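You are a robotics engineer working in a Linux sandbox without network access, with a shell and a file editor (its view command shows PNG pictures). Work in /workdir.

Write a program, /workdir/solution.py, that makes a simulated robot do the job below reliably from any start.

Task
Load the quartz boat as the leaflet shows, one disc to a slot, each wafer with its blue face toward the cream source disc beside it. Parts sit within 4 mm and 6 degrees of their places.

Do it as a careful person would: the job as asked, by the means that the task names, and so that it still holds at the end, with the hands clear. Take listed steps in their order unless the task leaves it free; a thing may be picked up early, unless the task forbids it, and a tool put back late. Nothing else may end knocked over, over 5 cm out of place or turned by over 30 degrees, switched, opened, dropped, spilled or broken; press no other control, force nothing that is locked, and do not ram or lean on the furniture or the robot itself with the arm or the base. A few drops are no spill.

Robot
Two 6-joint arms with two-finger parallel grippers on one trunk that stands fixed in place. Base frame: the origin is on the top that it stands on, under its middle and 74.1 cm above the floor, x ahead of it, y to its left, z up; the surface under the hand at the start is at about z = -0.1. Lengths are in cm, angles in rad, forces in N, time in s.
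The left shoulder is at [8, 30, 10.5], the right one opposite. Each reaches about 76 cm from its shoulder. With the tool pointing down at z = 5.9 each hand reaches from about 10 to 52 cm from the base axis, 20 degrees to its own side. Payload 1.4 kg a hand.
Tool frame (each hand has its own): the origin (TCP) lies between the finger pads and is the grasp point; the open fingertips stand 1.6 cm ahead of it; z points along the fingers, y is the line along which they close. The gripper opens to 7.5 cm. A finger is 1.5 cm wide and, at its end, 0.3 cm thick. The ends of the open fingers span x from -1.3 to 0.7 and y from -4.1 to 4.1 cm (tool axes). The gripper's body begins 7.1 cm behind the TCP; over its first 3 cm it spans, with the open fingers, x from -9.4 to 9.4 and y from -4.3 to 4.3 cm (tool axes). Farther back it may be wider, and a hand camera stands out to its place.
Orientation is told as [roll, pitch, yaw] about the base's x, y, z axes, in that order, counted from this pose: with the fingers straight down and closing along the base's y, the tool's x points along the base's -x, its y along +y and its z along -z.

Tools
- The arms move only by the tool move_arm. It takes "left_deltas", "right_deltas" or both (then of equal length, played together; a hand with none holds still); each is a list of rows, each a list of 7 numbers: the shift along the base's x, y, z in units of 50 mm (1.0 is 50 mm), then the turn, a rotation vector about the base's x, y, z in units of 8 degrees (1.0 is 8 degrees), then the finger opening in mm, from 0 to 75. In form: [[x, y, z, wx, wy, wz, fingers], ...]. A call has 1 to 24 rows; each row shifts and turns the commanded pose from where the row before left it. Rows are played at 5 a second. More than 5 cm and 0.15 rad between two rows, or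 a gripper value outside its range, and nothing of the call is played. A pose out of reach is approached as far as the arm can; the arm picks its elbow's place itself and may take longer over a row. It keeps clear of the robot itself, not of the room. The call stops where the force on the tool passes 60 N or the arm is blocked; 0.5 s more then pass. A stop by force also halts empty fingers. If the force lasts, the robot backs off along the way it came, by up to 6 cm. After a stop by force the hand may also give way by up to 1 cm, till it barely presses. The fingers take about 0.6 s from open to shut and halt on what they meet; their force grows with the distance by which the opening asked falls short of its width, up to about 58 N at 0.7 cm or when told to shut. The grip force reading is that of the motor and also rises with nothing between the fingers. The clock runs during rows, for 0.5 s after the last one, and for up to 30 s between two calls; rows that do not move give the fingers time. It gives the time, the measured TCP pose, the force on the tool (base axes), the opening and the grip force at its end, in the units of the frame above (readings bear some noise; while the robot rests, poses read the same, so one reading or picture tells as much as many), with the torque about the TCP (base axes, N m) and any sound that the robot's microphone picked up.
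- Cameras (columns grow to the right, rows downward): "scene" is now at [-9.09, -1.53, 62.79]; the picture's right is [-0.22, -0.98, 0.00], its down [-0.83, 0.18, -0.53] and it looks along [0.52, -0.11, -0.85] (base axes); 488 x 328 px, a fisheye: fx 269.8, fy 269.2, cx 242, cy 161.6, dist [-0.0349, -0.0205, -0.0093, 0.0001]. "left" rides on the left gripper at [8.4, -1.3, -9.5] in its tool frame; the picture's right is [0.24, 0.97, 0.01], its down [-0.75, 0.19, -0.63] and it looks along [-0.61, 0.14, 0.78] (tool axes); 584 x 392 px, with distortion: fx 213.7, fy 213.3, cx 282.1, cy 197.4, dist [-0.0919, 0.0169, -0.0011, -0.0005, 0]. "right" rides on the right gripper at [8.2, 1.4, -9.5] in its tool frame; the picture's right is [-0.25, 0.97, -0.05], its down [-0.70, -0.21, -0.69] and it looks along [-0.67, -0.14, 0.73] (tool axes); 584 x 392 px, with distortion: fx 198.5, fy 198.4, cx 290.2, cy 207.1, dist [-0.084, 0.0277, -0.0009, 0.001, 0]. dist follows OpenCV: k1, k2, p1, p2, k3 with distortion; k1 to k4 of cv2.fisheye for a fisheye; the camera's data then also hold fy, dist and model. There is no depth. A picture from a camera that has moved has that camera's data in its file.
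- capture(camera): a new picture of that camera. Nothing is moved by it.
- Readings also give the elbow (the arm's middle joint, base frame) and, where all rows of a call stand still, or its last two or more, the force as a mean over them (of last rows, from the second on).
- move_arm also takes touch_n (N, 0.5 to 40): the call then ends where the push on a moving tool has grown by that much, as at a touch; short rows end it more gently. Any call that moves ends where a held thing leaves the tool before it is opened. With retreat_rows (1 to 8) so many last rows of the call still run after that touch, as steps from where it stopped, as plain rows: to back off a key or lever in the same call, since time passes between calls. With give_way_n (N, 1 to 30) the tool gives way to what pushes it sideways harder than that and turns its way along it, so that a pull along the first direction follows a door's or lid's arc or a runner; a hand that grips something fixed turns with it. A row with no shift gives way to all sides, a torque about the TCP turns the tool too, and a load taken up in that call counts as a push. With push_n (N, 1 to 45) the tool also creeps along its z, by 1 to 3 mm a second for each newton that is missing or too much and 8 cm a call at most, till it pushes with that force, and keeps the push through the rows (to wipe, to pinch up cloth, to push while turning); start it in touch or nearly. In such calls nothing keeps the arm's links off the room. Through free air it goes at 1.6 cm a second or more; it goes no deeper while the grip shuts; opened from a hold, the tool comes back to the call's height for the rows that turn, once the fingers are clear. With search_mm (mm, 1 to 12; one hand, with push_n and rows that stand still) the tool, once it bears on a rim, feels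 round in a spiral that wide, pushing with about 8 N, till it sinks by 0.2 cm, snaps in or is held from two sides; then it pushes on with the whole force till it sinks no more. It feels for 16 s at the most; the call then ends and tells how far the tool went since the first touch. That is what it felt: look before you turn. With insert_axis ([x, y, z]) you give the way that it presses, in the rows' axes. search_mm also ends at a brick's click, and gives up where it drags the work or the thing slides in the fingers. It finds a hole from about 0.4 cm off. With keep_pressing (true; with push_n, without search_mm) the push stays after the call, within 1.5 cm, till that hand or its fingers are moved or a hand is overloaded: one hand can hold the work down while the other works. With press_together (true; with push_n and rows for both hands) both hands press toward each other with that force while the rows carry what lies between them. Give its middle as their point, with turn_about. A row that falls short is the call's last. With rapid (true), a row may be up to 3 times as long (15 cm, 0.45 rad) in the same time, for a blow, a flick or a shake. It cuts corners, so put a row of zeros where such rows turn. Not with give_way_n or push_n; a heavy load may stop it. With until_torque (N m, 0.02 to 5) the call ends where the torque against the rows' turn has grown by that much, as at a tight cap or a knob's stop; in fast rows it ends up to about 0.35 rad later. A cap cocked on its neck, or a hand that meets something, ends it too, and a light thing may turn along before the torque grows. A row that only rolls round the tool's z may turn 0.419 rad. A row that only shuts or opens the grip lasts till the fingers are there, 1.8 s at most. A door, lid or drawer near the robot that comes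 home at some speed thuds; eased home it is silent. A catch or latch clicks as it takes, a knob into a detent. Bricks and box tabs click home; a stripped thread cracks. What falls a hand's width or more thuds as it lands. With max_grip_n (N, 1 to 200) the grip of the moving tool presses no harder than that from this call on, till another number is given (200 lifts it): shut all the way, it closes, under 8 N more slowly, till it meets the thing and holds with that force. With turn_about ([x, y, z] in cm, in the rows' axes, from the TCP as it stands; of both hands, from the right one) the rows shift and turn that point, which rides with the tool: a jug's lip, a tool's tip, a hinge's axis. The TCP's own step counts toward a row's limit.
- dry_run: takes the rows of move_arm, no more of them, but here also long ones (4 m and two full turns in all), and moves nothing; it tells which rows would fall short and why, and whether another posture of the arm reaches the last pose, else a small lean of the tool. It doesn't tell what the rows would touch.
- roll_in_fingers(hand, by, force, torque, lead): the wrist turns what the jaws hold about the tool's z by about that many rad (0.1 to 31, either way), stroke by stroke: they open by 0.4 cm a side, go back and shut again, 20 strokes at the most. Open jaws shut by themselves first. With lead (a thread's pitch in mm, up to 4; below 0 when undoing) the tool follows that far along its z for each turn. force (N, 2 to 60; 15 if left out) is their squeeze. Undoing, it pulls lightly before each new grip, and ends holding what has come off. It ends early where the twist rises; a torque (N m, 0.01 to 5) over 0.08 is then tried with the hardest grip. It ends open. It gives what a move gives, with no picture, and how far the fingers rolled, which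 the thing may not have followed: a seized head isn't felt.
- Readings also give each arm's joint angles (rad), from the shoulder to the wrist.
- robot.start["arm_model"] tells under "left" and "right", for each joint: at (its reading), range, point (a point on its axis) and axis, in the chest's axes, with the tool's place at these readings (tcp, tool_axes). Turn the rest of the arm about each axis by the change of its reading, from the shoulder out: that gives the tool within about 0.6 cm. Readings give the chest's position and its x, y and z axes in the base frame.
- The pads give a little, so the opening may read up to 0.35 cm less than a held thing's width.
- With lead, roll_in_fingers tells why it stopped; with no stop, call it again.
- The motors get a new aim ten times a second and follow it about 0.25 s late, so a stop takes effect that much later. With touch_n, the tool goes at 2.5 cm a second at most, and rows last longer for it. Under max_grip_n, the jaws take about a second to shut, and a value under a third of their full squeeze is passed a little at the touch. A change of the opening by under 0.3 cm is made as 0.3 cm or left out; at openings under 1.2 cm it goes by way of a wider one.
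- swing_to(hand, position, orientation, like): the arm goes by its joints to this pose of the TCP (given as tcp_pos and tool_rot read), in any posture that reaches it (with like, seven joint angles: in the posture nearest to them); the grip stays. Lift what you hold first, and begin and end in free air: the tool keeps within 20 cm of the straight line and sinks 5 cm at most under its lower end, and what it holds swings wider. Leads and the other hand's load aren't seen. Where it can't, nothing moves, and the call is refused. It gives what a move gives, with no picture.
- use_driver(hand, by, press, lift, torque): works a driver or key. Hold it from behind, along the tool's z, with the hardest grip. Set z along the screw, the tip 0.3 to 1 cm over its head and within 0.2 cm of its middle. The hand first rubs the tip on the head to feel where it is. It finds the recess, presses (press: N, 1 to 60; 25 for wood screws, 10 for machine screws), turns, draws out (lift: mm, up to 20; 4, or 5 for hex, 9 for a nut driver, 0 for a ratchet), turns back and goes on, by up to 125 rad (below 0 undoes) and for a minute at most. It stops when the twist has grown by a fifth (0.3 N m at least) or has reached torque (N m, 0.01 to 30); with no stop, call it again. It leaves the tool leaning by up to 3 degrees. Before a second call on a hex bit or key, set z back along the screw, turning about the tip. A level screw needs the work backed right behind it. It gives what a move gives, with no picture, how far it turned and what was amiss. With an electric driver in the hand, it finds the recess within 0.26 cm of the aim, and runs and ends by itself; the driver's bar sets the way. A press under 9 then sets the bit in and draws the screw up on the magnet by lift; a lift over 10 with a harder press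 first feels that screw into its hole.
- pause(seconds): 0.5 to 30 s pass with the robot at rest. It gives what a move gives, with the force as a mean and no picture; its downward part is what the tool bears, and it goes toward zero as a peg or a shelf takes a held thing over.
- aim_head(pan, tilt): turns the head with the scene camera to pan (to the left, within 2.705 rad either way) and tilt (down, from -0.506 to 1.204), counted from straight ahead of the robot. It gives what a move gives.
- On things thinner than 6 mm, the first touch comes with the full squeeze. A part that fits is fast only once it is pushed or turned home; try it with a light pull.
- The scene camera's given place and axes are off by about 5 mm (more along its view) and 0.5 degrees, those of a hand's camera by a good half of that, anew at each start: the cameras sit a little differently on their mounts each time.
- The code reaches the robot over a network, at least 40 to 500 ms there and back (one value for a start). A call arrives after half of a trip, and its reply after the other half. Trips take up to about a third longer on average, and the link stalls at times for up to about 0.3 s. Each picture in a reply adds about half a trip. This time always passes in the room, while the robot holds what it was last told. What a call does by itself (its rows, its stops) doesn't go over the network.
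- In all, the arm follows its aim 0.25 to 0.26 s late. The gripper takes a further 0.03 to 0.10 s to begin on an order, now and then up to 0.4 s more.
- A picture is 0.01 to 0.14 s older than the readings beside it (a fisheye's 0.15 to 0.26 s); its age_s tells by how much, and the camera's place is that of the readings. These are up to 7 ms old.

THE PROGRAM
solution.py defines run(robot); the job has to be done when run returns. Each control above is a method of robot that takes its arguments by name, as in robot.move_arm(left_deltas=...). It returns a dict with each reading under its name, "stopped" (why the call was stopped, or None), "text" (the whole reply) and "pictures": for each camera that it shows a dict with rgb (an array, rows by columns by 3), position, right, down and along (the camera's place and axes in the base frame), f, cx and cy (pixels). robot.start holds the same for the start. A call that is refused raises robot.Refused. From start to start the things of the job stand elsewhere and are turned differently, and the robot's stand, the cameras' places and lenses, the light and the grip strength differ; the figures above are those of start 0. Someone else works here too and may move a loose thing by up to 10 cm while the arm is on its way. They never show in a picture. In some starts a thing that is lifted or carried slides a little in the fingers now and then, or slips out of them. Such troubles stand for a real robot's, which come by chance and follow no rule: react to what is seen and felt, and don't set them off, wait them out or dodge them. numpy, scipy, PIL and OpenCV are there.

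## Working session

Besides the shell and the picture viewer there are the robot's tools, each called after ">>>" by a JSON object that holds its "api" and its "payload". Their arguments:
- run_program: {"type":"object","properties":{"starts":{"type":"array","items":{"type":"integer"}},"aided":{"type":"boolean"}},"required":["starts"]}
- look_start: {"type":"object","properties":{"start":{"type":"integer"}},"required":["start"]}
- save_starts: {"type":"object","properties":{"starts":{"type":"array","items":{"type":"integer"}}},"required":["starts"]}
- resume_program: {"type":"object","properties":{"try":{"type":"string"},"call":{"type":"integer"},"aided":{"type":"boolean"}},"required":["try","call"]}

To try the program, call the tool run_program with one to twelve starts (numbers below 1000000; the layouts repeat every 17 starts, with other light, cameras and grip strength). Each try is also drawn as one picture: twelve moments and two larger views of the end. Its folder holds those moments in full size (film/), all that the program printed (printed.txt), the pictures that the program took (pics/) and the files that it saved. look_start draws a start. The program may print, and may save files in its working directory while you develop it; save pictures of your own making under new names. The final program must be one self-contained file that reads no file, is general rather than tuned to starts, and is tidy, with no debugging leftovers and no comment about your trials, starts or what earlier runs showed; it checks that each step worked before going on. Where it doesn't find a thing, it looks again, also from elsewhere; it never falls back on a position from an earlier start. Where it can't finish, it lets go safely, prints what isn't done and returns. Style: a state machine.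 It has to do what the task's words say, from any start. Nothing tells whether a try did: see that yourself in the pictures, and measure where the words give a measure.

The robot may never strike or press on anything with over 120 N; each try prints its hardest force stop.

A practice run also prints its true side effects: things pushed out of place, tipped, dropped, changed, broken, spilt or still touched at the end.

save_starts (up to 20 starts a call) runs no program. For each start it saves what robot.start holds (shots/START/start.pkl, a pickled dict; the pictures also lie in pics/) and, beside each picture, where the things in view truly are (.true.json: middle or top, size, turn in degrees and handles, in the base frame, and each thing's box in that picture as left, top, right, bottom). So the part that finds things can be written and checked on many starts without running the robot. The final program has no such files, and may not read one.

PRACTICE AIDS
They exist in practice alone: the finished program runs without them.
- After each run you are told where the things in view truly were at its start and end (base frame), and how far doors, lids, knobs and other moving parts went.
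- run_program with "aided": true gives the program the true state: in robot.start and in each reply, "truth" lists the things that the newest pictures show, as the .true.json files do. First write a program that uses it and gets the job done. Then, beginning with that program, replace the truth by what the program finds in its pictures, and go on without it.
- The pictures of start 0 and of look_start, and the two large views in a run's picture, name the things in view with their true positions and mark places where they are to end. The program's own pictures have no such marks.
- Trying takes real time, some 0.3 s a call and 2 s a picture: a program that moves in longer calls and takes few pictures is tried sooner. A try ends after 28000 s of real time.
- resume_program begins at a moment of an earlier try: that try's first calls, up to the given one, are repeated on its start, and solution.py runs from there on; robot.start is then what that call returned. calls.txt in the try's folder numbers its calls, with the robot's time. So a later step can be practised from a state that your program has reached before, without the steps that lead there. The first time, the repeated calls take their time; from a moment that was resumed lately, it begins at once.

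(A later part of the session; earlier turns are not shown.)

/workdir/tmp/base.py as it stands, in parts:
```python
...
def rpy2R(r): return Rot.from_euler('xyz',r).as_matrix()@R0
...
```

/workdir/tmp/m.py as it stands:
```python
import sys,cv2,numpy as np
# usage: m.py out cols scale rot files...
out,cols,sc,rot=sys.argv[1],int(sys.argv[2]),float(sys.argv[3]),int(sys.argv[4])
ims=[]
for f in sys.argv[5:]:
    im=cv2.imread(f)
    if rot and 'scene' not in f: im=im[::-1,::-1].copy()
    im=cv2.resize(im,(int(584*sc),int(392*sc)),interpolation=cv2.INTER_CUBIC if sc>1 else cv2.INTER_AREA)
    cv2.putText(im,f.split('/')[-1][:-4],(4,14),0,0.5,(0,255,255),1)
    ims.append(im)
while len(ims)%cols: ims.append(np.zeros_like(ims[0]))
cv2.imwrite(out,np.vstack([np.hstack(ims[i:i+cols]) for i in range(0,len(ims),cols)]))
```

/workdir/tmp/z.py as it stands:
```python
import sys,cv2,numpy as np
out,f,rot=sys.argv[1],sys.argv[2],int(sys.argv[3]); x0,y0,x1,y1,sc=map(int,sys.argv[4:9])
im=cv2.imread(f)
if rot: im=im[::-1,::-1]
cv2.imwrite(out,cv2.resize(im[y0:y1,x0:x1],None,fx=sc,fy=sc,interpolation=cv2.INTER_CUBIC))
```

>>> {"api": "run_program", "payload": {"starts": [8], "aided": true}}

```text
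start 8: the program ran to its end; ended at 217 s after 185 calls; force stops 0; side effects: none; picture: runs/004_start8/film.png
truly, at the start (base frame, cm): carbide baffle middle [40.3, -36.5, 5.2], turned 0.0 degrees; device wafer middle [19.9, 15.1, 5.1], turned -27.0 degrees; source disc middle [40.3, -34.4, 5.2], turned 0.0 degrees; device wafer middle [20.8, 17.0, 5.1], turned -27.0 degrees; device wafer middle [21.8, 18.9, 5.1], turned -27.0 degrees; source disc middle [40.3, -32.3, 5.2], turned 0.0 degrees; device wafer middle [22.8, 20.8, 5.1], turned -27.0 degrees; device wafer middle [23.7, 22.7, 5.1], turned -27.0 degrees; source disc middle [40.3, -30.1, 5.2], turned 0.0 degrees; device wafer middle [24.7, 24.6, 5.1], turned -27.0 degrees; carbide baffle middle [40.3, -28.0, 5.2], turned 0.0 degrees; transfer cassette middle [40.3, -32.3, 1.5], turned -90.0 degrees; transfer cassette middle [22.3, 19.8, 1.5], turned -117.0 degrees; quartz boat middle [38.6, -8.5, 2.2], turned -84.0 degrees; leaflet middle [57.4, 5.7, 12.7], turned -83.0 degrees; swab tub middle [66.9, 56.4, 6.4], turned -120.0 degrees
truly, at the end (base frame, cm): carbide baffle middle [40.3, -36.5, 5.2], turned 0.0 degrees; device wafer middle [19.9, 15.1, 5.1], turned -27.0 degrees; source disc middle [40.3, -34.4, 5.2], turned 0.0 degrees; device wafer middle [20.8, 17.0, 5.1], turned -27.0 degrees; device wafer middle [21.8, 18.9, 5.1], turned -27.0 degrees; source disc middle [40.3, -32.4, 5.2], turned 0.0 degrees; device wafer middle [22.8, 20.8, 5.1], turned -27.0 degrees; device wafer middle [23.7, 22.7, 5.1], turned -27.0 degrees; source disc middle [40.3, -30.1, 5.2], turned 0.0 degrees; device wafer middle [24.7, 24.6, 5.1], turned -27.0 degrees; carbide baffle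 middle [40.3, -28.0, 5.2], turned 0.0 degrees; quartz boat middle [38.6, -8.5, 2.2], turned -84.0 degrees; transfer cassette middle [40.3, -32.3, 1.5], turned -90.0 degrees; transfer cassette middle [22.3, 19.8, 1.5], turned -117.0 degrees; leaflet middle [57.4, 5.7, 12.7], turned -83.0 degrees; swab tub middle [66.9, 56.4, 6.4], turned -120.0 degrees
8, 1.646, 0.368] [-0.8, 0.1, -0.4] 166.1
[0, 0, 0, 0, 0, -0.5] [39.09, -13.42, 11.09] [0.002, -0.206, 0.066] [0.454, 0.354, 0.0, 1.447, 1.148, 1.646, 0.379] [1.4, 0.8, 1.4] 167.4
[0, 0, 0, 0, 0, 0.5] [39.05, -13.54, 11.07] [-0.004, -0.206, 0.07] [0.454, 0.354, 0.0, 1.447, 1.15, 1.649, 0.377] [1.5, 2.0, 1.3] 169.2
[0, 0, 0, 0, 0, 0.5] [39.04, -13.52, 11.07] [-0.003, -0.206, 0.078] [0.456, 0.354, 0.0, 1.445, 1.152, 1.649, 0.37] [-1.3, -0.5, -0.8] 170.5
[0, 0, 0, 0, 0, 0.5] [39.04, -13.55, 11.07] [-0.005, -0.206, 0.086] [0.456, 0.354, 0.0, 1.445, 1.152, 1.649, 0.363] [-0.4, -1.2, -0.8] 172.3
[0, 0, 0, 0, 0, 0.5] [39.05, -13.58, 11.07] [-0.007, -0.206, 0.093] [0.456, 0.354, 0.0, 1.445, 1.152, 1.649, 0.356] [-1.9, -0.2, -0.8] 173.6
right goal [ 39.12 -13.47   6.7 ] [0.    0.    0.105] got [39.07, -13.46, 6.74] [0.003, -0.003, 0.11] None 175.6 []
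right goal [ 41.11 -13.26   4.2 ] [0.    0.    0.105] got [41.05, -13.22, 4.27] [0.002, 0.002, 0.108] None 177.8 []
right goal [ 39.12 -13.47   4.2 ] [-0.    -0.3    0.105] got [39.35, -13.35, 4.07] [0.0, -0.293, 0.106] None 180.1 []
right goal [ 41.11 -13.26   7.2 ] [ 0.    -0.6    0.105] got [41.01, -13.4, 7.15] [0.007, -0.595, 0.094] None 182.4 []
right goal [ 41.63 -18.24   7.2 ] [ 0.    -0.6    0.105] got [41.61, -18.12, 7.16] [-0.011, -0.604, 0.108] None 184.4 []
right goal [39.65  0.66  7.2 ] [ 0.    -0.6    0.105] got [39.62, 0.63, 7.37] [0.007, -0.606, 0.107] None 187.5 []
right goal [36.61 -8.71  8.2 ] [-0.    -0.8    0.105] got [36.78, -8.55, 8.05] [0.002, -0.796, 0.108] None 190.0 []
right goal [ 39.12 -13.47   7.2 ] [-0.    -0.5    1.675] got [38.9, -13.71, 7.38] [-0.005, -0.503, 1.67] None 194.3 []
right goal [ 39.65 -18.45   9.2 ] [ 0.    -0.8    1.675] got [39.87, -18.43, 9.34] [0.0, -0.792, 1.672] None 196.6 []
right goal [ 39.44 -16.46  11.2 ] [0.    0.    1.675] got [39.44, -16.53, 11.11] [0.007, -0.01, 1.679] None 199.8 []
right goal [ 39.65 -18.45  11.2 ] [0.    0.    2.405] got [39.49, -18.24, 11.06] [-0.002, 0.0, 2.402] None 203.0 []
right goal [ 39.65 -18.45   9.2 ] [-0.    -0.3    0.905] got [39.69, -18.52, 9.32] [0.0, -0.29, 0.911] None 207.4 []
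right goal [ 39.12 -13.47   9.2 ] [ 0.    -0.3   -0.495] got [39.14, -13.55, 9.28] [0.0, -0.304, -0.498] None 211.6 []
right goal [ 39.12 -13.47   9.2 ] [-0.    -0.3    0.105] got [39.08, -13.45, 9.11] [0.0, -0.304, 0.105] None 214.4 []
right goal [ 39.12 -13.47   9.2 ] [-0.    -0.3    0.105] got [39.12, -13.55, 9.2] [-0.001, -0.3, 0.103] None 216.2 []
```

```bash
cd /workdir; cat runs/004*/printed.txt | cut -c1-150 | sed 's/, / /g' | head -128
```

```text
right goal [ 40 -30  18] [ 0.  -0.4  0. ] got [40.16 -29.82 18.02] [0.004 -0.398 0.005] None 1.7 []
right goal [ 40 -20  18] [ 0.  -0.4  0. ] got [39.87 -20.08 18.08] [-0.002 -0.4 0.002] None 3.4 []
right goal [ 39.12 -13.47  11.2 ] [ 0.    -0.2    0.105] got [39.07 -13.5 11.32] [-0.005 -0.209 0.095] None 5.3 []
[0 0 0 0 0 0] [39.07 -13.52 11.34] [-0.005 -0.209 0.095] [0.456 0.353 0.0 1.438 1.155 1.649 0.354] [-0.2 -0.2 0.0] 7.2
[0 0 0 0 0 0] [39.07 -13.52 11.34] [-0.005 -0.209 0.095] [0.456 0.353 0.0 1.438 1.155 1.649 0.354] [0.0 -1.3 0.4] 8.3
[0 0 0 0 0 0] [39.07 -13.52 11.34] [-0.005 -0.209 0.095] [0.456 0.353 0.0 1.438 1.155 1.649 0.354] [1.0 -0.8 0.6] 9.5
[0.1 0 0 0 0 0] [39.3 -13.55 11.24] [-0.005 -0.202 0.096] [0.452 0.367 0.0 1.424 1.162 1.646 0.349] [-6.6 -2.6 -3.1] 10.8
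[0.1 0 0 0 0 0] [39.34 -13.53 11.29] [-0.005 -0.202 0.098] [0.452 0.368 0.0 1.421 1.164 1.646 0.347] [-1.6 -0.8 -0.7] 12.0
[0.1 0 0 0 0 0] [39.36 -13.53 11.23] [-0.007 -0.202 0.099] [0.452 0.37 0.0 1.419 1.164 1.646 0.346] [-1.5 -0.4 0.0] 13.2
[0.1 0 0 0 0 0] [39.36 -13.53 11.24] [-0.007 -0.202 0.099] [0.452 0.37 0.0 1.419 1.164 1.646 0.347] [-1.3 -0.4 -0.6] 14.3
[0.1 0 0 0 0 0] [39.48 -13.6 11.24] [-0.007 -0.202 0.099] [0.45 0.374 0.0 1.414 1.166 1.646 0.344] [-0.9 -1.5 0.3] 15.5
[0.1 0 0 0 0 0] [39.65 -13.53 11.2] [-0.007 -0.202 0.099] [0.449 0.38 0.0 1.407 1.166 1.646 0.344] [-2.0 -0.2 0.2] 16.7
[-0.1 0 0 0 0 0] [39.64 -13.53 11.2] [-0.007 -0.202 0.099] [0.449 0.38 0.0 1.407 1.166 1.646 0.344] [-1.3 0.5 -0.6] 17.8
[-0.1 0 0 0 0 0] [39.63 -13.52 11.2] [-0.007 -0.202 0.099] [0.45 0.38 0.0 1.407 1.166 1.646 0.344] [1.1 -0.1 1.0] 19.1
[-0.1 0 0 0 0 0] [39.48 -13.54 10.98] [-0.009 -0.197 0.099] [0.45 0.379 0.0 1.417 1.162 1.646 0.344] [0.0 0.3 -0.1] 20.3
[-0.1 0 0 0 0 0] [39.42 -13.58 10.96] [-0.009 -0.197 0.101] [0.45 0.375 0.0 1.421 1.162 1.646 0.344] [1.9 0.9 1.0] 21.5
[-0.1 0 0 0 0 0] [39.21 -13.57 10.95] [-0.009 -0.197 0.103] [0.454 0.37 0.0 1.429 1.161 1.646 0.344] [-1.2 -0.8 -1.4] 22.6
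[-0.1 0 0 0 0 0] [39.18 -13.62 10.96] [-0.009 -0.197 0.101] [0.452 0.367 0.0 1.435 1.159 1.646 0.344] [4.2 1.6 2.3] 23.7
[-0.1 0 0 0 0 0] [39.11 -13.62 11.0] [-0.009 -0.197 0.101] [0.454 0.363 0.0 1.436 1.159 1.646 0.346] [1.2 0.6 1.0] 24.9
[-0.1 0 0 0 0 0] [39.0 -13.65 10.98] [-0.009 -0.197 0.101] [0.454 0.36 0.0 1.442 1.157 1.646 0.347] [1.5 1.0 0.3] 26.1
[-0.1 0 0 0 0 0] [38.93 -13.66 11.06] [-0.009 -0.197 0.101] [0.454 0.356 0.0 1.445 1.157 1.646 0.347] [1.7 0.5 0.8] 27.2
[-0.1 0 0 0 0 0] [38.82 -13.72 11.05] [-0.009 -0.197 0.101] [0.454 0.353 0.0 1.45 1.157 1.646 0.347] [1.8 -0.2 1.0] 28.4
[-0.1 0 0 0 0 0] [38.7 -13.76 10.94] [-0.009 -0.197 0.101] [0.454 0.347 0.0 1.461 1.152 1.646 0.347] [1.8 0.7 0.3] 29.6
[-0.1 0 0 0 0 0] [38.64 -13.78 10.94] [-0.009 -0.196 0.099] [0.456 0.346 0.0 1.464 1.15 1.646 0.349] [-1.3 -0.1 -0.5] 30.9
[0.1 0 0 0 0 0] [38.6 -13.73 10.93] [-0.009 -0.196 0.101] [0.457 0.346 0.0 1.464 1.152 1.646 0.351] [-0.5 -0.3 -1.3] 32.2
[0.1 0 0 0 0 0] [38.64 -13.75 10.93] [-0.009 -0.196 0.099] [0.456 0.346 0.0 1.464 1.15 1.646 0.351] [-0.6 -0.6 -0.4] 33.5
[0.1 0 0 0 0 0] [38.72 -13.69 11.04] [-0.007 -0.201 0.1] [0.456 0.346 0.0 1.459 1.15 1.646 0.349] [-2.5 -0.6 -0.7] 34.7
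[0.1 0 0 0 0 0] [38.76 -13.67 11.07] [-0.007 -0.201 0.1] [0.456 0.347 0.0 1.457 1.15 1.646 0.349] [-3.3 -0.4 -0.9] 35.9
[0.1 0 0 0 0 0] [38.98 -13.64 11.11] [-0.005 -0.204 0.098] [0.454 0.353 0.0 1.449 1.152 1.646 0.349] [-1.4 -1.2 -0.7] 37.2
[0.1 0 0 0 0 0] [38.98 -13.64 11.12] [-0.005 -0.204 0.098] [0.454 0.353 0.0 1.449 1.152 1.646 0.349] [-0.9 0.2 -0.9] 38.6
[0 0.1 0 0 0 0] [39.05 -13.44 11.11] [-0.005 -0.204 0.101] [0.457 0.358 0.0 1.44 1.154 1.648 0.351] [-6.3 -3.4 -3.2] 39.9
[0 0.1 0 0 0 0] [39.09 -13.51 11.11] [-0.005 -0.204 0.099] [0.456 0.358 0.0 1.44 1.154 1.646 0.349] [-2.6 -0.6 -0.5] 41.0
[0 0.1 0 0 0 0] [39.09 -13.43 11.15] [-0.005 -0.204 0.099] [0.459 0.36 0.0 1.435 1.157 1.646 0.353] [-1.7 -1.2 -1.4] 42.9
[0 0.1 0 0 0 0] [39.04 -13.25 11.11] [-0.005 -0.203 0.101] [0.463 0.363 0.0 1.433 1.157 1.648 0.354] [1.0 0.5 -0.3] 44.1
[0 0.1 0 0 0 0] [39.12 -13.18 11.12] [-0.005 -0.203 0.101] [0.463 0.367 0.0 1.428 1.159 1.646 0.354] [-1.1 -0.7 -1.1] 46.0
[0 0.1 0 0 0 0] [39.07 -13.01 11.15] [-0.004 -0.203 0.101] [0.468 0.368 0.0 1.424 1.161 1.648 0.36] [-1.3 -1.1 -0.9] 47.2
[0 -0.1 0 0 0 0] [39.09 -13.06 11.15] [-0.004 -0.203 0.099] [0.466 0.368 0.0 1.424 1.161 1.646 0.36] [-0.6 -0.8 -0.7] 49.0
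[0 -0.1 0 0 0 0] [39.13 -13.11 11.16] [-0.004 -0.203 0.099] [0.464 0.368 0.0 1.424 1.161 1.646 0.358] [-1.0 -0.1 0.0] 50.2
[0 -0.1 0 0 0 0] [39.13 -13.11 11.15] [-0.004 -0.203 0.099] [0.464 0.368 0.0 1.424 1.161 1.646 0.358] [-0.7 1.1 0.2] 52.1
[0 -0.1 0 0 0 0] [39.14 -13.23 11.1] [-0.005 -0.203 0.099] [0.461 0.368 0.0 1.428 1.159 1.646 0.354] [1.6 0.6 1.2] 53.4
[0 -0.1 0 0 0 0] [39.18 -13.37 11.06] [-0.007 -0.201 0.099] [0.457 0.368 0.0 1.429 1.159 1.646 0.353] [0.6 0.1 0.2] 55.2
[0 -0.1 0 0 0 0] [39.12 -13.49 11.03] [-0.007 -0.199 0.099] [0.456 0.365 0.0 1.433 1.159 1.646 0.349] [1.1 2.2 2.0] 56.4
[0 -0.1 0 0 0 0] [39.12 -13.48 11.03] [-0.007 -0.199 0.099] [0.456 0.365 0.0 1.433 1.159 1.646 0.349] [1.6 0.0 0.8] 58.4
[0 -0.1 0 0 0 0] [39.15 -13.64 10.98] [-0.009 -0.197 0.099] [0.452 0.365 0.0 1.435 1.159 1.646 0.347] [2.5 1.2 0.3] 59.7
[0 -0.1 0 0 0 0] [39.06 -13.82 11.06] [-0.009 -0.197 0.099] [0.449 0.36 0.0 1.442 1.159 1.646 0.344] [1.4 1.5 0.1] 61.6
[0 -0.1 0 0 0 0] [39.09 -13.9 11.03] [-0.009 -0.197 0.099] [0.447 0.358 0.0 1.442 1.159 1.646 0.342] [1.9 1.3 0.5] 62.9
[0 -0.1 0 0 0 0] [39.11 -14.06 11.01] [-0.011 -0.197 0.098] [0.443 0.358 0.0 1.445 1.157 1.646 0.339] [2.2 1.8 1.2] 64.7
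[0 -0.1 0 0 0 0] [39.01 -14.16 10.97] [-0.011 -0.197 0.098] [0.442 0.353 0.0 1.454 1.154 1.646 0.337] [2.1 2.0 -0.2] 65.8
[0 0.1 0 0 0 0] [39.01 -14.15 10.97] [-0.01 -0.198 0.1] [0.442 0.353 0.0 1.452 1.154 1.646 0.337] [-0.6 0.7 -0.9] 67.7
[0 0.1 0 0 0 0] [38.99 -14.08 10.99] [-0.01 -0.198 0.1] [0.443 0.353 0.0 1.452 1.154 1.646 0.339] [-0.2 0.1 -0.9] 68.8
[0 0.1 0 0 0 0] [39.01 -13.94 11.07] [-0.009 -0.201 0.101] [0.447 0.353 0.0 1.449 1.155 1.646 0.34] [-3.1 -1.1 -1.9] 70.6
[0 0.1 0 0 0 0] [39.02 -13.97 11.07] [-0.009 -0.201 0.1] [0.445 0.353 0.0 1.449 1.154 1.646 0.339] [-1.7 -1.2 -1.5] 71.8
[0 0.1 0 0 0 0] [39.09 -13.86 11.23] [-0.007 -0.204 0.1] [0.449 0.353 0.0 1.442 1.157 1.646 0.342] [-1.7 -0.9 -0.9] 73.8
[0 0.1 0 0 0 0] [39.13 -13.75 11.16] [-0.007 -0.202 0.1] [0.45 0.358 0.0 1.438 1.157 1.646 0.344] [-1.4 -0.9 -0.5] 75.0
[0 0 0.1 0 0 0] [39.1 -13.7 11.17] [-0.007 -0.202 0.1] [0.452 0.358 0.0 1.44 1.157 1.646 0.346] [-0.3 -0.8 -1.2] 77.0
[0 0 0.1 0 0 0] [39.16 -13.7 11.32] [-0.005 -0.204 0.099] [0.45 0.358 0.0 1.431 1.162 1.646 0.346] [2.0 0.5 0.9] 78.2
[0 0 0.1 0 0 0] [39.11 -13.7 11.35] [-0.007 -0.201 0.1] [0.45 0.36 0.0 1.429 1.166 1.646 0.346] [-0.4 -0.9 -0.7] 79.5
[0 0 0.1 0 0 0] [39.17 -13.66 11.48] [-0.007 -0.202 0.1] [0.452 0.36 0.0 1.422 1.169 1.646 0.346] [-1.6 -1.4 -1.6] 80.7
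[0 0 0.1 0 0 0] [39.12 -13.7 11.52] [-0.007 -0.201 0.1] [0.45 0.36 0.0 1.421 1.175 1.646 0.346] [-0.5 -0.2 -0.9] 81.9
[0 0 0.1 0 0 0] [39.12 -13.77 11.66] [-0.007 -0.199 0.098] [0.449 0.36 0.0 1.415 1.18 1.646 0.346] [-4.5 -2.2 -3.0] 83.0
[0 0 -0.1 0 0 0] [39.07 -13.63 11.63] [-0.007 -0.201 0.099] [0.454 0.361 0.0 1.415 1.18 1.646 0.347] [-6.9 -3.2 -2.7] 84.3
[0 0 -0.1 0 0 0] [39.12 -13.66 11.64] [-0.007 -0.202 0.099] [0.452 0.36 0.0 1.415 1.178 1.646 0.346] [0.7 0.6 0.8] 85.4
[0 0 -0.1 0 0 0] [39.13 -13.61 11.58] [-0.005 -0.204 0.1] [0.454 0.36 0.0 1.419 1.173 1.646 0.347] [1.6 0.4 1.5] 86.7
[0 0 -0.1 0 0 0] [39.14 -13.63 11.57] [-0.005 -0.204 0.1] [0.452 0.36 0.0 1.419 1.175 1.646 0.347] [0.8 0.1 0.7] 87.8
[0 0 -0.1 0 0 0] [39.14 -13.63 11.35] [-0.007 -0.202 0.1] [0.452 0.361 0.0 1.426 1.166 1.646 0.347] [-0.7 -0.6 0.1] 89.2
[0 0 -0.1 0 0 0] [39.18 -13.62 11.34] [-0.005 -0.204 0.098] [0.452 0.361 0.0 1.428 1.164 1.646 0.347] [0.0 -0.3 1.8] 90.3
[0 0 -0.1 0 0 0] [39.14 -13.62 11.16] [-0.007 -0.203 0.1] [0.452 0.36 0.0 1.435 1.159 1.646 0.347] [0.6 0.0 1.0] 91.5
[0 0 -0.1 0 0 0] [39.17 -13.69 11.07] [-0.007 -0.202 0.097] [0.45 0.36 0.0 1.438 1.155 1.646 0.346] [0.2 -0.2 0.7] 92.7
[0 0 -0.1 0 0 0] [39.15 -13.66 10.92] [-0.007 -0.202 0.1] [0.452 0.36 0.0 1.443 1.15 1.646 0.346] [0.7 -0.2 0.9] 93.9
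[0 0 -0.1 0 0 0] [39.22 -13.66 10.94] [-0.005 -0.204 0.099] [0.452 0.361 0.0 1.443 1.147 1.646 0.346] [0.2 -0.7 0.9] 95.2
[0 0 -0.1 0 0 0] [39.11 -13.66 10.7] [-0.007 -0.201 0.1] [0.452 0.36 0.0 1.454 1.141 1.646 0.346] [1.0 -0.3 1.1] 96.4
[0 0 -0.1 0 0 0] [39.16 -13.65 10.62] [-0.007 -0.203 0.1] [0.452 0.36 0.0 1.456 1.138 1.646 0.346] [0.9 0.3 1.1] 97.7
[0 0 0.1 0 0 0] [39.16 -13.64 10.63] [-0.007 -0.203 0.1] [0.452 0.36 0.0 1.456 1.138 1.646 0.346] [1.3 0.7 1.4] 98.9
[0 0 0.1 0 0 0] [39.14 -13.72 10.66] [-0.007 -0.201 0.098] [0.45 0.36 0.0 1.456 1.14 1.646 0.346] [-1.1 -0.5 0.5] 100.0
[0 0 0.1 0 0 0] [39.1 -13.7 10.64] [-0.007 -0.199 0.1] [0.452 0.36 0.0 1.456 1.141 1.646 0.346] [-1.7 -0.9 -1.9] 101.2
[0 0 0.1 0 0 0] [39.13 -13.7 10.8] [-0.007 -0.201 0.1] [0.452 0.36 0.0 1.45 1.145 1.646 0.346] [-0.9 -0.1 -1.0] 102.4
[0 0 0.1 0 0 0] [39.11 -13.67 10.93] [-0.007 -0.201 0.1] [0.452 0.36 0.0 1.445 1.15 1.646 0.346] [1.7 1.1 1.2] 103.7
[0 0 0.1 0 0 0] [39.13 -13.67 11.04] [-0.007 -0.201 0.1] [0.452 0.361 0.0 1.438 1.155 1.646 0.346] [-1.7 -0.4 -1.6] 104.9
[0 0 0 0.5 0 0] [39.16 -13.67 11.06] [0.0 -0.201 0.096] [0.449 0.36 0.0 1.44 1.154 1.639 0.346] [1.2 0.7 1.0] 106.1
[0 0 0 0.5 0 0] [39.14 -13.52 10.98] [0.016 -0.199 0.094] [0.445 0.358 0.0 1.447 1.145 1.625 0.344] [1.6 0.6 0.8] 107.2
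[0 0 0 0.5 0 0] [39.14 -13.52 10.98] [0.014 -0.199 0.094] [0.445 0.358 0.0 1.447 1.145 1.625 0.346] [1.6 0.9 -0.1] 109.2
[0 0 0 0.5 0 0] [39.05 -13.55 11.06] [0.026 -0.206 0.091] [0.443 0.342 0.0 1.463 1.133 1.616 0.344] [1.5 1.1 1.3] 110.3
[0 0 0 -0.5 0 0] [39.01 -13.6 11.07] [0.025 -0.204 0.091] [0.442 0.344 0.0 1.463 1.136 1.618 0.344] [-2.3 -1.1 -0.5] 112.3
[0 0 0 -0.5 0 0] [39.03 -13.57 11.21] [0.017 -0.204 0.092] [0.445 0.347 0.0 1.45 1.145 1.623 0.346] [-0.6 -0.5 0.1] 113.6
[0 0 0 -0.5 0 0] [39.05 -13.66 11.2] [0.011 -0.206 0.094] [0.447 0.347 0.0 1.45 1.145 1.632 0.344] [1.9 1.1 0.6] 115.5
[0 0 0 -0.5 0 0] [39.03 -13.62 11.2] [0.007 -0.208 0.098] [0.449 0.347 0.0 1.45 1.145 1.635 0.346] [-1.3 -1.3 -0.7] 116.7
[0 0 0 -0.5 0 0] [39.02 -13.63 11.15] [-0.007 -0.206 0.101] [0.454 0.353 0.0 1.447 1.152 1.648 0.347] [-0.9 -1.0 -0.9] 118.5
[0 0 0 -0.5 0 0] [39.02 -13.54 11.09] [-0.012 -0.207 0.103] [0.459 0.354 0.0 1.445 1.152 1.653 0.349] [-0.7 -1.3 -0.1] 119.7
[0 0 0 -0.5 0 0] [39.01 -13.52 11.14] [-0.026 -0.206 0.108] [0.464 0.361 0.0 1.435 1.162 1.667 0.351] [0.0 -1.3 -0.3] 121.7
[0 0 0 -0.5 0 0] [39.05 -13.56 11.2] [-0.033 -0.204 0.107] [0.468 0.365 0.0 1.426 1.169 1.674 0.356] [-0.1 0.2 0.8] 122.9
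[0 0 0 0.5 0 0] [39.04 -13.56 11.09] [-0.032 -0.198 0.103] [0.464 0.37 0.0 1.422 1.175 1.669 0.356] [-1.5 -1.3 -1.1] 124.8
[0 0 0 0.5 0 0] [39.05 -13.5 11.07] [-0.025 -0.197 0.101] [0.463 0.368 0.0 1.426 1.169 1.663 0.356] [0.9 0.8 0.6] 126.0
[0 0 0 0.5 0 0] [39.04 -13.47 11.08] [-0.021 -0.195 0.101] [0.461 0.37 0.0 1.426 1.169 1.658 0.356] [2.6 1.4 0.4] 127.8
[0 0 0 0.5 0 0] [38.99 -13.46 11.02] [-0.007 -0.203 0.097] [0.457 0.358 0.0 1.443 1.154 1.648 0.354] [3.6 2.3 0.9] 129.1
[0 0 0 0 0.5 0] [38.98 -13.52 11.12] [-0.009 -0.195 0.098] [0.457 0.363 0.0 1.431 1.166 1.648 0.353] [-1.0 -0.7 -0.7] 131.1
[0 0 0 0 0.5 0] [39.06 -13.52 11.15] [-0.002 -0.192 0.096] [0.452 0.367 0.0 1.426 1.169 1.639 0.351] [-2.1 -0.7 -0.8] 132.3
[0 0 0 0 0.5 0] [39.05 -13.58 11.16] [-0.003 -0.18 0.096] [0.45 0.377 0.0 1.412 1.185 1.635 0.347] [-7.1 -3.0 -3.5] 133.5
[0 0 0 0 0.5 0] [39.05 -13.58 11.12] [-0.005 -0.176 0.096] [0.45 0.382 0.0 1.407 1.189 1.637 0.349] [-2.2 -0.8 0.0] 134.7
[0 0 0 0 -0.5 0] [39.05 -13.58 11.12] [-0.005 -0.176 0.096] [0.45 0.38 0.0 1.407 1.189 1.637 0.349] [-1.8 0.0 -0.9] 135.9
[0 0 0 0 -0.5 0] [39.06 -13.48 10.91] [-0.005 -0.181 0.099] [0.452 0.379 0.0 1.421 1.175 1.637 0.349] [3.6 2.4 1.2] 137.1
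[0 0 0 0 -0.5 0] [39.08 -13.5 11.0] [-0.005 -0.185 0.099] [0.454 0.377 0.0 1.419 1.175 1.639 0.349] [2.3 1.0 0.6] 138.3
[0 0 0 0 -0.5 0] [39.03 -13.52 10.97] [0.0 -0.197 0.098] [0.452 0.361 0.0 1.443 1.154 1.639 0.349] [0.9 1.3 -0.1] 139.6
[0 0 0 0 -0.5 0] [39.12 -13.56 10.94] [-0.003 -0.21 0.1] [0.454 0.353 0.0 1.454 1.14 1.646 0.349] [1.9 1.3 1.1] 140.7
[0 0 0 0 -0.5 0] [39.12 -13.57 10.93] [-0.003 -0.208 0.098] [0.454 0.354 0.0 1.454 1.14 1.646 0.349] [0.5 0.3 0.4] 141.9
[0 0 0 0 -0.5 0] [39.08 -13.6 11.02] [-0.005 -0.22 0.1] [0.456 0.342 0.0 1.464 1.131 1.653 0.349] [1.3 0.4 0.8] 143.1
[0 0 0 0 -0.5 0] [39.11 -13.62 10.97] [-0.007 -0.229 0.1] [0.457 0.335 0.0 1.477 1.117 1.658 0.351] [-3.8 -1.1 -1.9] 144.2
[0 0 0 0 0.5 0] [39.02 -13.58 11.0] [-0.009 -0.227 0.102] [0.461 0.335 0.0 1.477 1.119 1.658 0.351] [0.5 -0.4 -0.6] 145.5
[0 0 0 0 0.5 0] [39.03 -13.55 11.11] [-0.007 -0.221 0.099] [0.459 0.34 0.0 1.464 1.131 1.655 0.351] [-1.8 -1.2 -0.6] 146.7
[0 0 0 0 0.5 0] [39.02 -13.56 11.16] [-0.007 -0.217 0.099] [0.457 0.344 0.0 1.457 1.14 1.653 0.351] [-2.4 -0.2 -1.1] 147.9
[0 0 0 0 0.5 0] [39.03 -13.52 11.21] [-0.007 -0.209 0.099] [0.457 0.351 0.0 1.445 1.15 1.651 0.351] [-3.5 -2.3 -2.6] 149.1
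[0 0 0 0 0 0.5] [39.02 -13.55 11.17] [-0.008 -0.206 0.108] [0.457 0.354 0.0 1.443 1.154 1.648 0.342] [-2.0 -0.9 -0.8] 150.2
[0 0 0 0 0 0.5] [39.09 -13.58 11.12] [-0.008 -0.209 0.114] [0.457 0.354 0.0 1.445 1.148 1.649 0.337] [-2.1 0.1 -1.2] 151.6
[0 0 0 0 0 0.5] [39.03 -13.52 11.14] [0.0 -0.204 0.121] [0.454 0.354 0.0 1.443 1.15 1.637 0.326] [-1.9 0.4 -0.3] 153.4
[0 0 0 0 0 0.5] [39.01 -13.52 11.14] [-0.001 -0.204 0.127] [0.456 0.354 0.0 1.445 1.15 1.637 0.321] [-0.8 0.0 -0.5] 154.6
[0 0 0 0 0 -0.5] [39.05 -13.51 11.13] [-0.001 -0.204 0.127] [0.456 0.354 0.0 1.445 1.148 1.639 0.321] [-0.3 -0.3 0.1] 156.6
[0 0 0 0 0 -0.5] [39.03 -13.48 11.11] [0.0 -0.205 0.121] [0.456 0.354 0.0 1.445 1.148 1.639 0.328] [-0.6 -0.5 0.5] 157.8
[0 0 0 0 0 -0.5] [39.07 -13.5 11.11] [0.002 -0.206 0.11] [0.454 0.354 0.0 1.445 1.148 1.639 0.337] [2.5 0.8 0.6] 159.7
[0 0 0 0 0 -0.5] [39.01 -13.46 11.09] [-0.005 -0.206 0.105] [0.457 0.354 0.0 1.445 1.15 1.646 0.346] [-0.8 -1.4 0.1] 161.0
[0 0 0 0 0 -0.5] [39.03 -13.42 11.07] [-0.002 -0.206 0.096] [0.457 0.354 0.0 1.447 1.148 1.646 0.354] [-3.2 -2.0 -1.6] 163.1
[0 0 0 0 0 -0.5] [39.07 -13.54 11.11] [0.0 -0.208 0.087] [0.454 0.354 0.0 1.447 1.148 1.646 0.36] [4.2 3.1 2.0] 164.3
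[0 0 0 0 0 -0.5] [39.08 -13.44 11.08] [0.0 -0.206 0.08] [0.456 0.354 0.0 1.447 1.148 1.646 0.368] [-0.8 0.1 -0.4] 166.1
[0 0 0 0 0 -0.5] [39.09 -13.42 11.09] [0.002 -0.206 0.066] [0.454 0.354 0.0 1.447 1.148 1.646 0.379] [1.4 0.8 1.4] 167.4
[0 0 0 0 0 0.5] [39.05 -13.54 11.07] [-0.004 -0.206 0.07] [0.454 0.354 0.0 1.447 1.15 1.649 0.377] [1.5 2.0 1.3] 169.2
[0 0 0 0 0 0.5] [39.04 -13.52 11.07] [-0.003 -0.206 0.078] [0.456 0.354 0.0 1.445 1.152 1.649 0.37] [-1.3 -0.5 -0.8] 170.5
[0 0 0 0 0 0.5] [39.04 -13.55 11.07] [-0.005 -0.206 0.086] [0.456 0.354 0.0 1.445 1.152 1.649 0.363] [-0.4 -1.2 -0.8] 172.3
[0 0 0 0 0 0.5] [39.05 -13.58 11.07] [-0.007 -0.206 0.093] [0.456 0.354 0.0 1.445 1.152 1.649 0.356] [-1.9 -0.2 -0.8] 173.6
right goal [ 39.12 -13.47   6.7 ] [0.    0.    0.105] got [39.07 -13.46 6.74] [0.003 -0.003 0.11] None 175.6 []
right goal [ 41.11 -13.26   4.2 ] [0.    0.    0.105] got [41.05 -13.22 4.27] [0.002 0.002 0.108] None 177.8 []
```

```bash
cd /workdir; P=runs/004_start8/pics; F=$(ls $P/*right.png | tail -15 | head -12); python3 tmp/m.py tmp/a.png 3 1 1 $F
```

```text
(no output)
```

View /workdir/tmp/a.png

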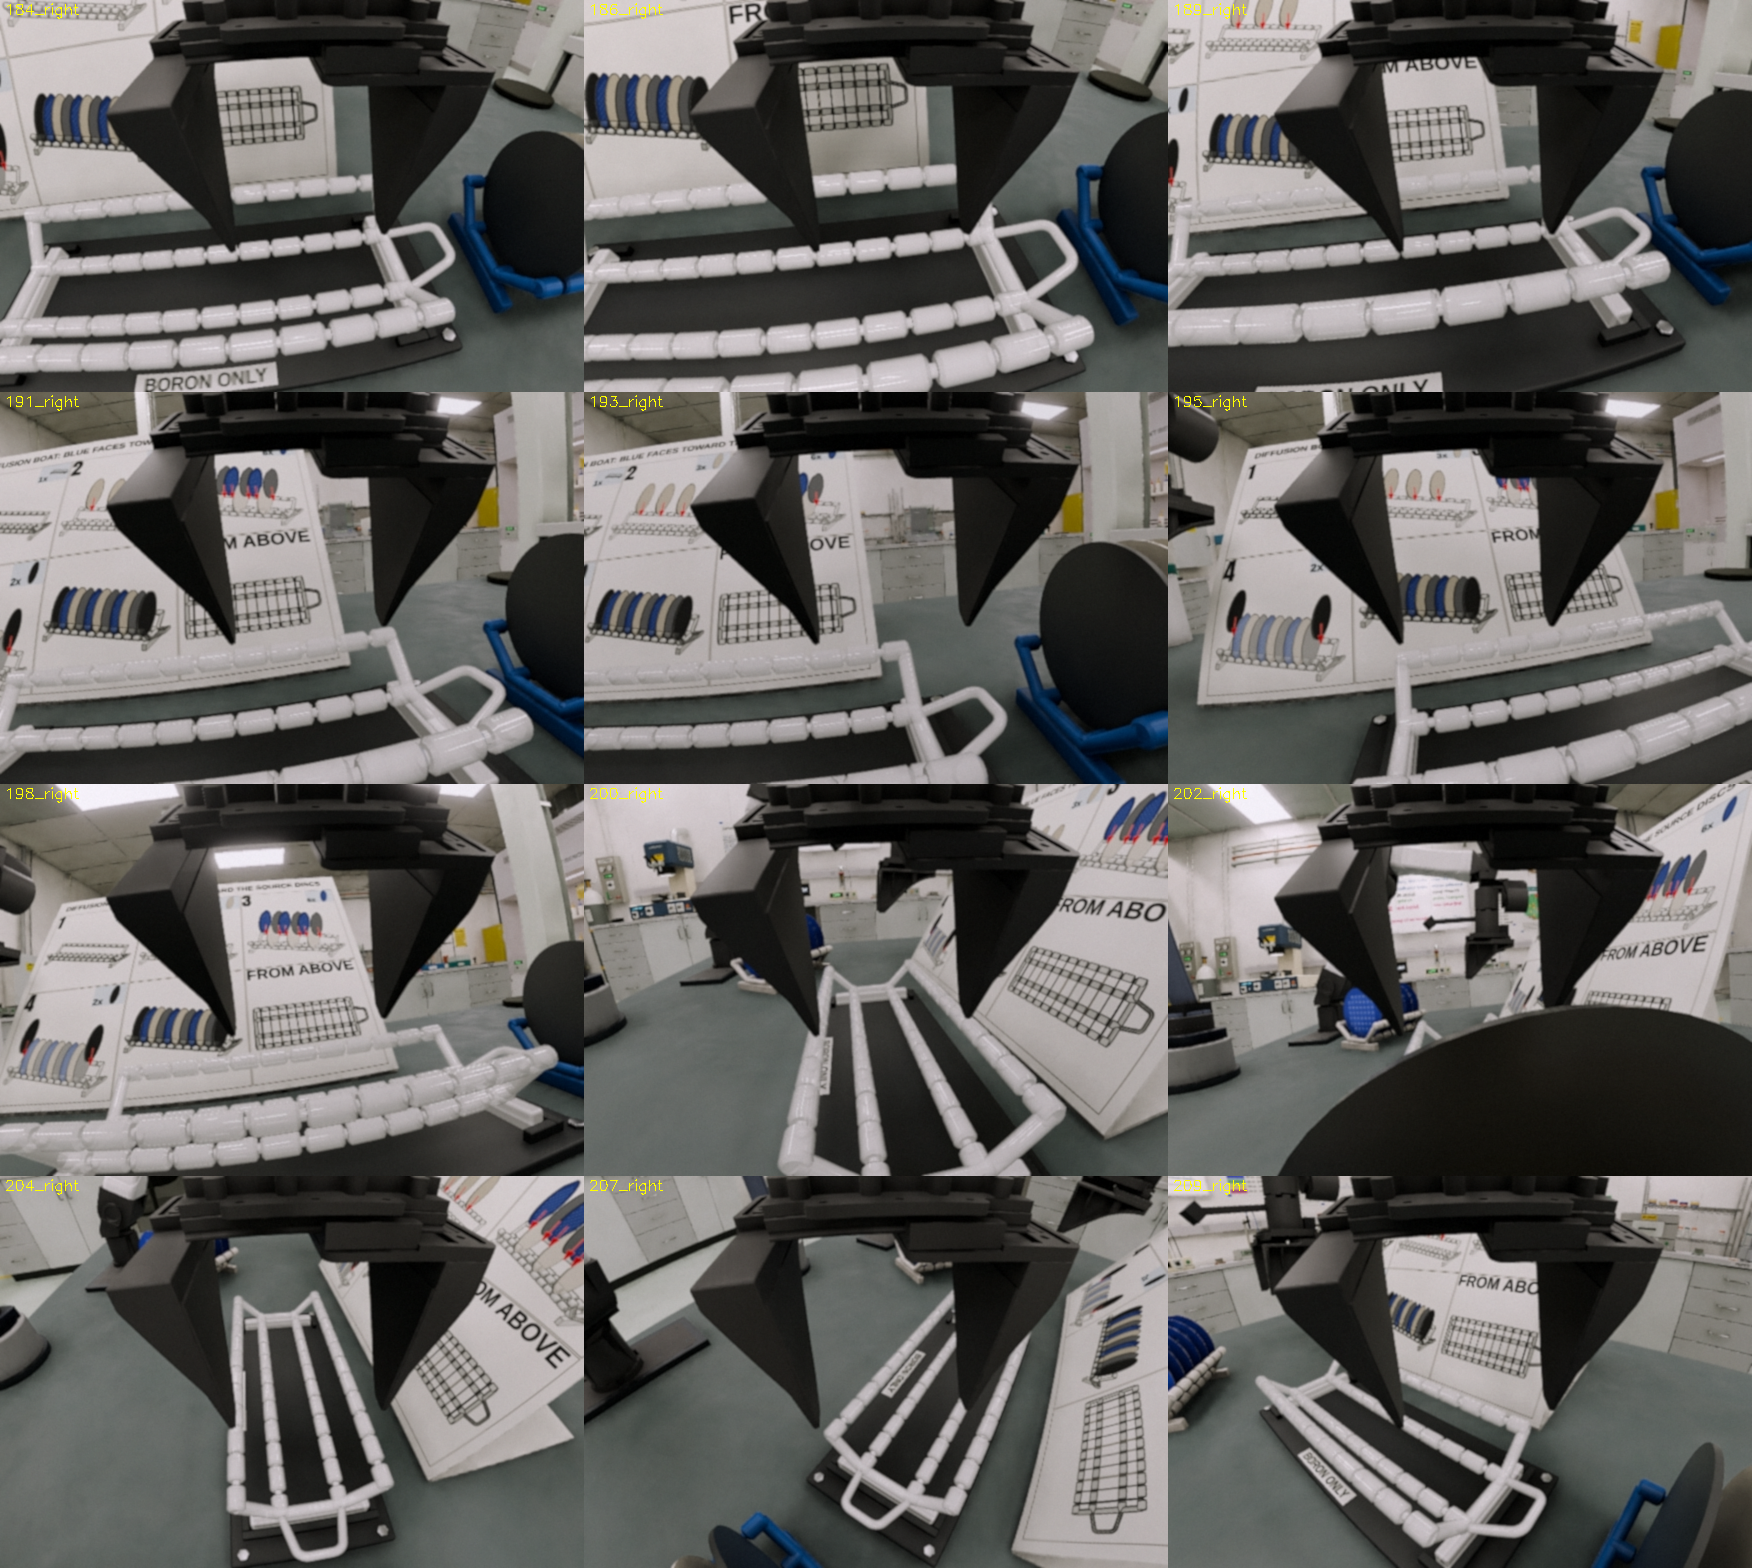

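```bash
cd /workdir; P=runs/004_start8/pics; python3 tmp/z.py tmp/a.png $P/189_right.png 1 130 190 530 370 4; python3 tmp/z.py tmp/b.png $P/204_right.png 1 210 270 410 392 6;  python3 tmp/z.py tmp/c.png $P/202_right.png 1 220 80 380 220 6; python3 - <<'E'
import cv2,numpy as np,pickle
b=cv2.imread('tmp/b.png');c=cv2.imread('tmp/c.png')
cv2.imwrite('tmp/b.png',np.hstack([b[:730],c[:730,100:800]]))
for s in range(17):
    d=pickle.load(open(f'shots/{s}/start.pkl','rb'))
    exec(open('tmp/base.py').read())
    out=[]
    for h in('left','right'):
        p=d['pictures'][h]; R=rpy2R(d[h+'_tool_rot'])
        out.append(f"{np.round(R.T@(p['position']-d[h+'_tcp_pos']),2)} {np.round(R.T@p['along'],2)} {p['f']} {p['dist'][[0,1,4]] if len(p['dist'])>4 else p['dist']} {p['model']}")
    print(s,*out)
E
```

```text
0 [ 8.23 -1.35 -9.52] [-0.61  0.14  0.78] 213.7 [-0.0919  0.0169  0.    ] radial [ 8.29  1.38 -9.45] [-0.67 -0.14  0.73] 198.5 [-0.084   0.0277  0.    ] radial
1 [ 7.43 -1.71 -9.53] [-0.71  0.12  0.7 ] 318.5 [-0.093  -0.0059  0.    ] radial [ 8.11  2.03 -9.63] [-0.68 -0.17  0.72] 189.7 [-0.0764  0.0146  0.    ] radial
2 [ 7.86 -1.39 -9.59] [-0.59  0.09  0.8 ] 186.4 [-0.0886  0.025   0.    ] radial [ 7.54  1.99 -9.53] [-0.58 -0.18  0.79] 204.5 [-0.1324  0.0286  0.    ] radial
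3 [  8.45  -1.38 -10.01] [-0.63  0.1   0.77] 194.7 [-0.0901  0.0227  0.    ] radial [ 7.88  2.1  -9.81] [-0.67 -0.19  0.71] 197.3 [-0.0941  0.0269  0.    ] radial
4 [ 7.68 -1.03 -9.48] [-0.58  0.09  0.81] 197.3 [-0.106   0.0371  0.    ] radial [ 7.89  1.36 -9.46] [-0.61 -0.13  0.78] 199.6 [-0.0628  0.0077  0.    ] radial
5 [ 8.33 -1.17 -9.69] [-0.68  0.08  0.73] 195.6 [-0.1121  0.0374  0.    ] radial [ 7.94  2.01 -9.42] [-0.61 -0.1   0.79] 224.2 [-0.0841  0.0129  0.    ] radial
6 [ 8.11 -1.08 -9.72] [-0.61  0.16  0.78] 211.3 [-0.1161  0.0484  0.    ] radial [ 8.17  1.03 -9.48] [-0.62 -0.12  0.78] 225.8 [-0.1129  0.0314  0.    ] radial
7 [ 7.58 -1.39 -9.47] [-0.58  0.14  0.8 ] 204.5 [-0.1026  0.0219  0.    ] radial [ 8.27  0.95 -9.61] [-0.7  -0.15  0.7 ] 215.9 [-0.1075  0.0381  0.    ] radial
8 [ 7.72 -1.76 -9.82] [-0.62  0.13  0.77] 227.6 [-0.1009  0.0171  0.    ] radial [ 8.2  1.1 -9.6] [-0.69 -0.09  0.72] 263.6 [-0.1333  0.0179  0.    ] radial
9 [ 7.63 -1.54 -9.57] [-0.68  0.14  0.72] 193.6 [-0.1003  0.0297  0.    ] radial [ 7.51  2.07 -9.5 ] [-0.65 -0.1   0.75] 215.4 [-0.104   0.0451  0.    ] radial
10 [ 7.53 -1.16 -9.6 ] [-0.62  0.17  0.77] 206.2 [-0.0981  0.0295  0.    ] radial [ 8.08  1.07 -9.69] [-0.59 -0.18  0.79] 201.7 [-0.0684  0.0089  0.    ] radial
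11 [ 7.86 -1.46 -9.73] [-0.62  0.09  0.78] 186.7 [-0.1004  0.026   0.    ] radial [ 8.12  1.98 -9.71] [-0.63 -0.07  0.78] 203.7 [-0.1014  0.041   0.    ] radial
12 [ 8.54 -1.34 -9.83] [-0.64  0.08  0.76] 205.3 [-0.1412  0.0278  0.    ] radial [ 8.23  1.69 -9.73] [-0.66 -0.07  0.74] 184.5 [-0.0714  0.0135  0.    ] radial
13 [ 7.7  -1.76 -9.8 ] [-0.7   0.09  0.71] 196.0 [-0.0823  0.0163  0.    ] radial [ 8.38  1.42 -9.37] [-0.63 -0.08  0.78] 191.6 [-0.0708  0.0141  0.    ] radial
14 [ 7.52 -2.04 -9.43] [-0.6   0.08  0.8 ] 210.6 [-0.0807  0.0293  0.    ] radial [ 8.42  1.53 -9.89] [-0.6  -0.18  0.78] 209.7 [-0.1333  0.041   0.    ] radial
15 [ 8.14 -1.58 -9.56] [-0.65  0.1   0.76] 179.6 [-0.0701  0.022   0.    ] radial [ 8.05  1.51 -9.4 ] [-0.66 -0.15  0.73] 216.9 [-0.0784  0.0207  0.    ] radial
16 [ 8.32 -1.78 -9.63] [-0.62  0.14  0.77] 219.3 [-0.0971  0.0407  0.    ] radial [ 8.27  1.72 -9.94] [-0.71 -0.11  0.7 ] 224.7 [-0.1088  0.0325  0.    ] radial
```

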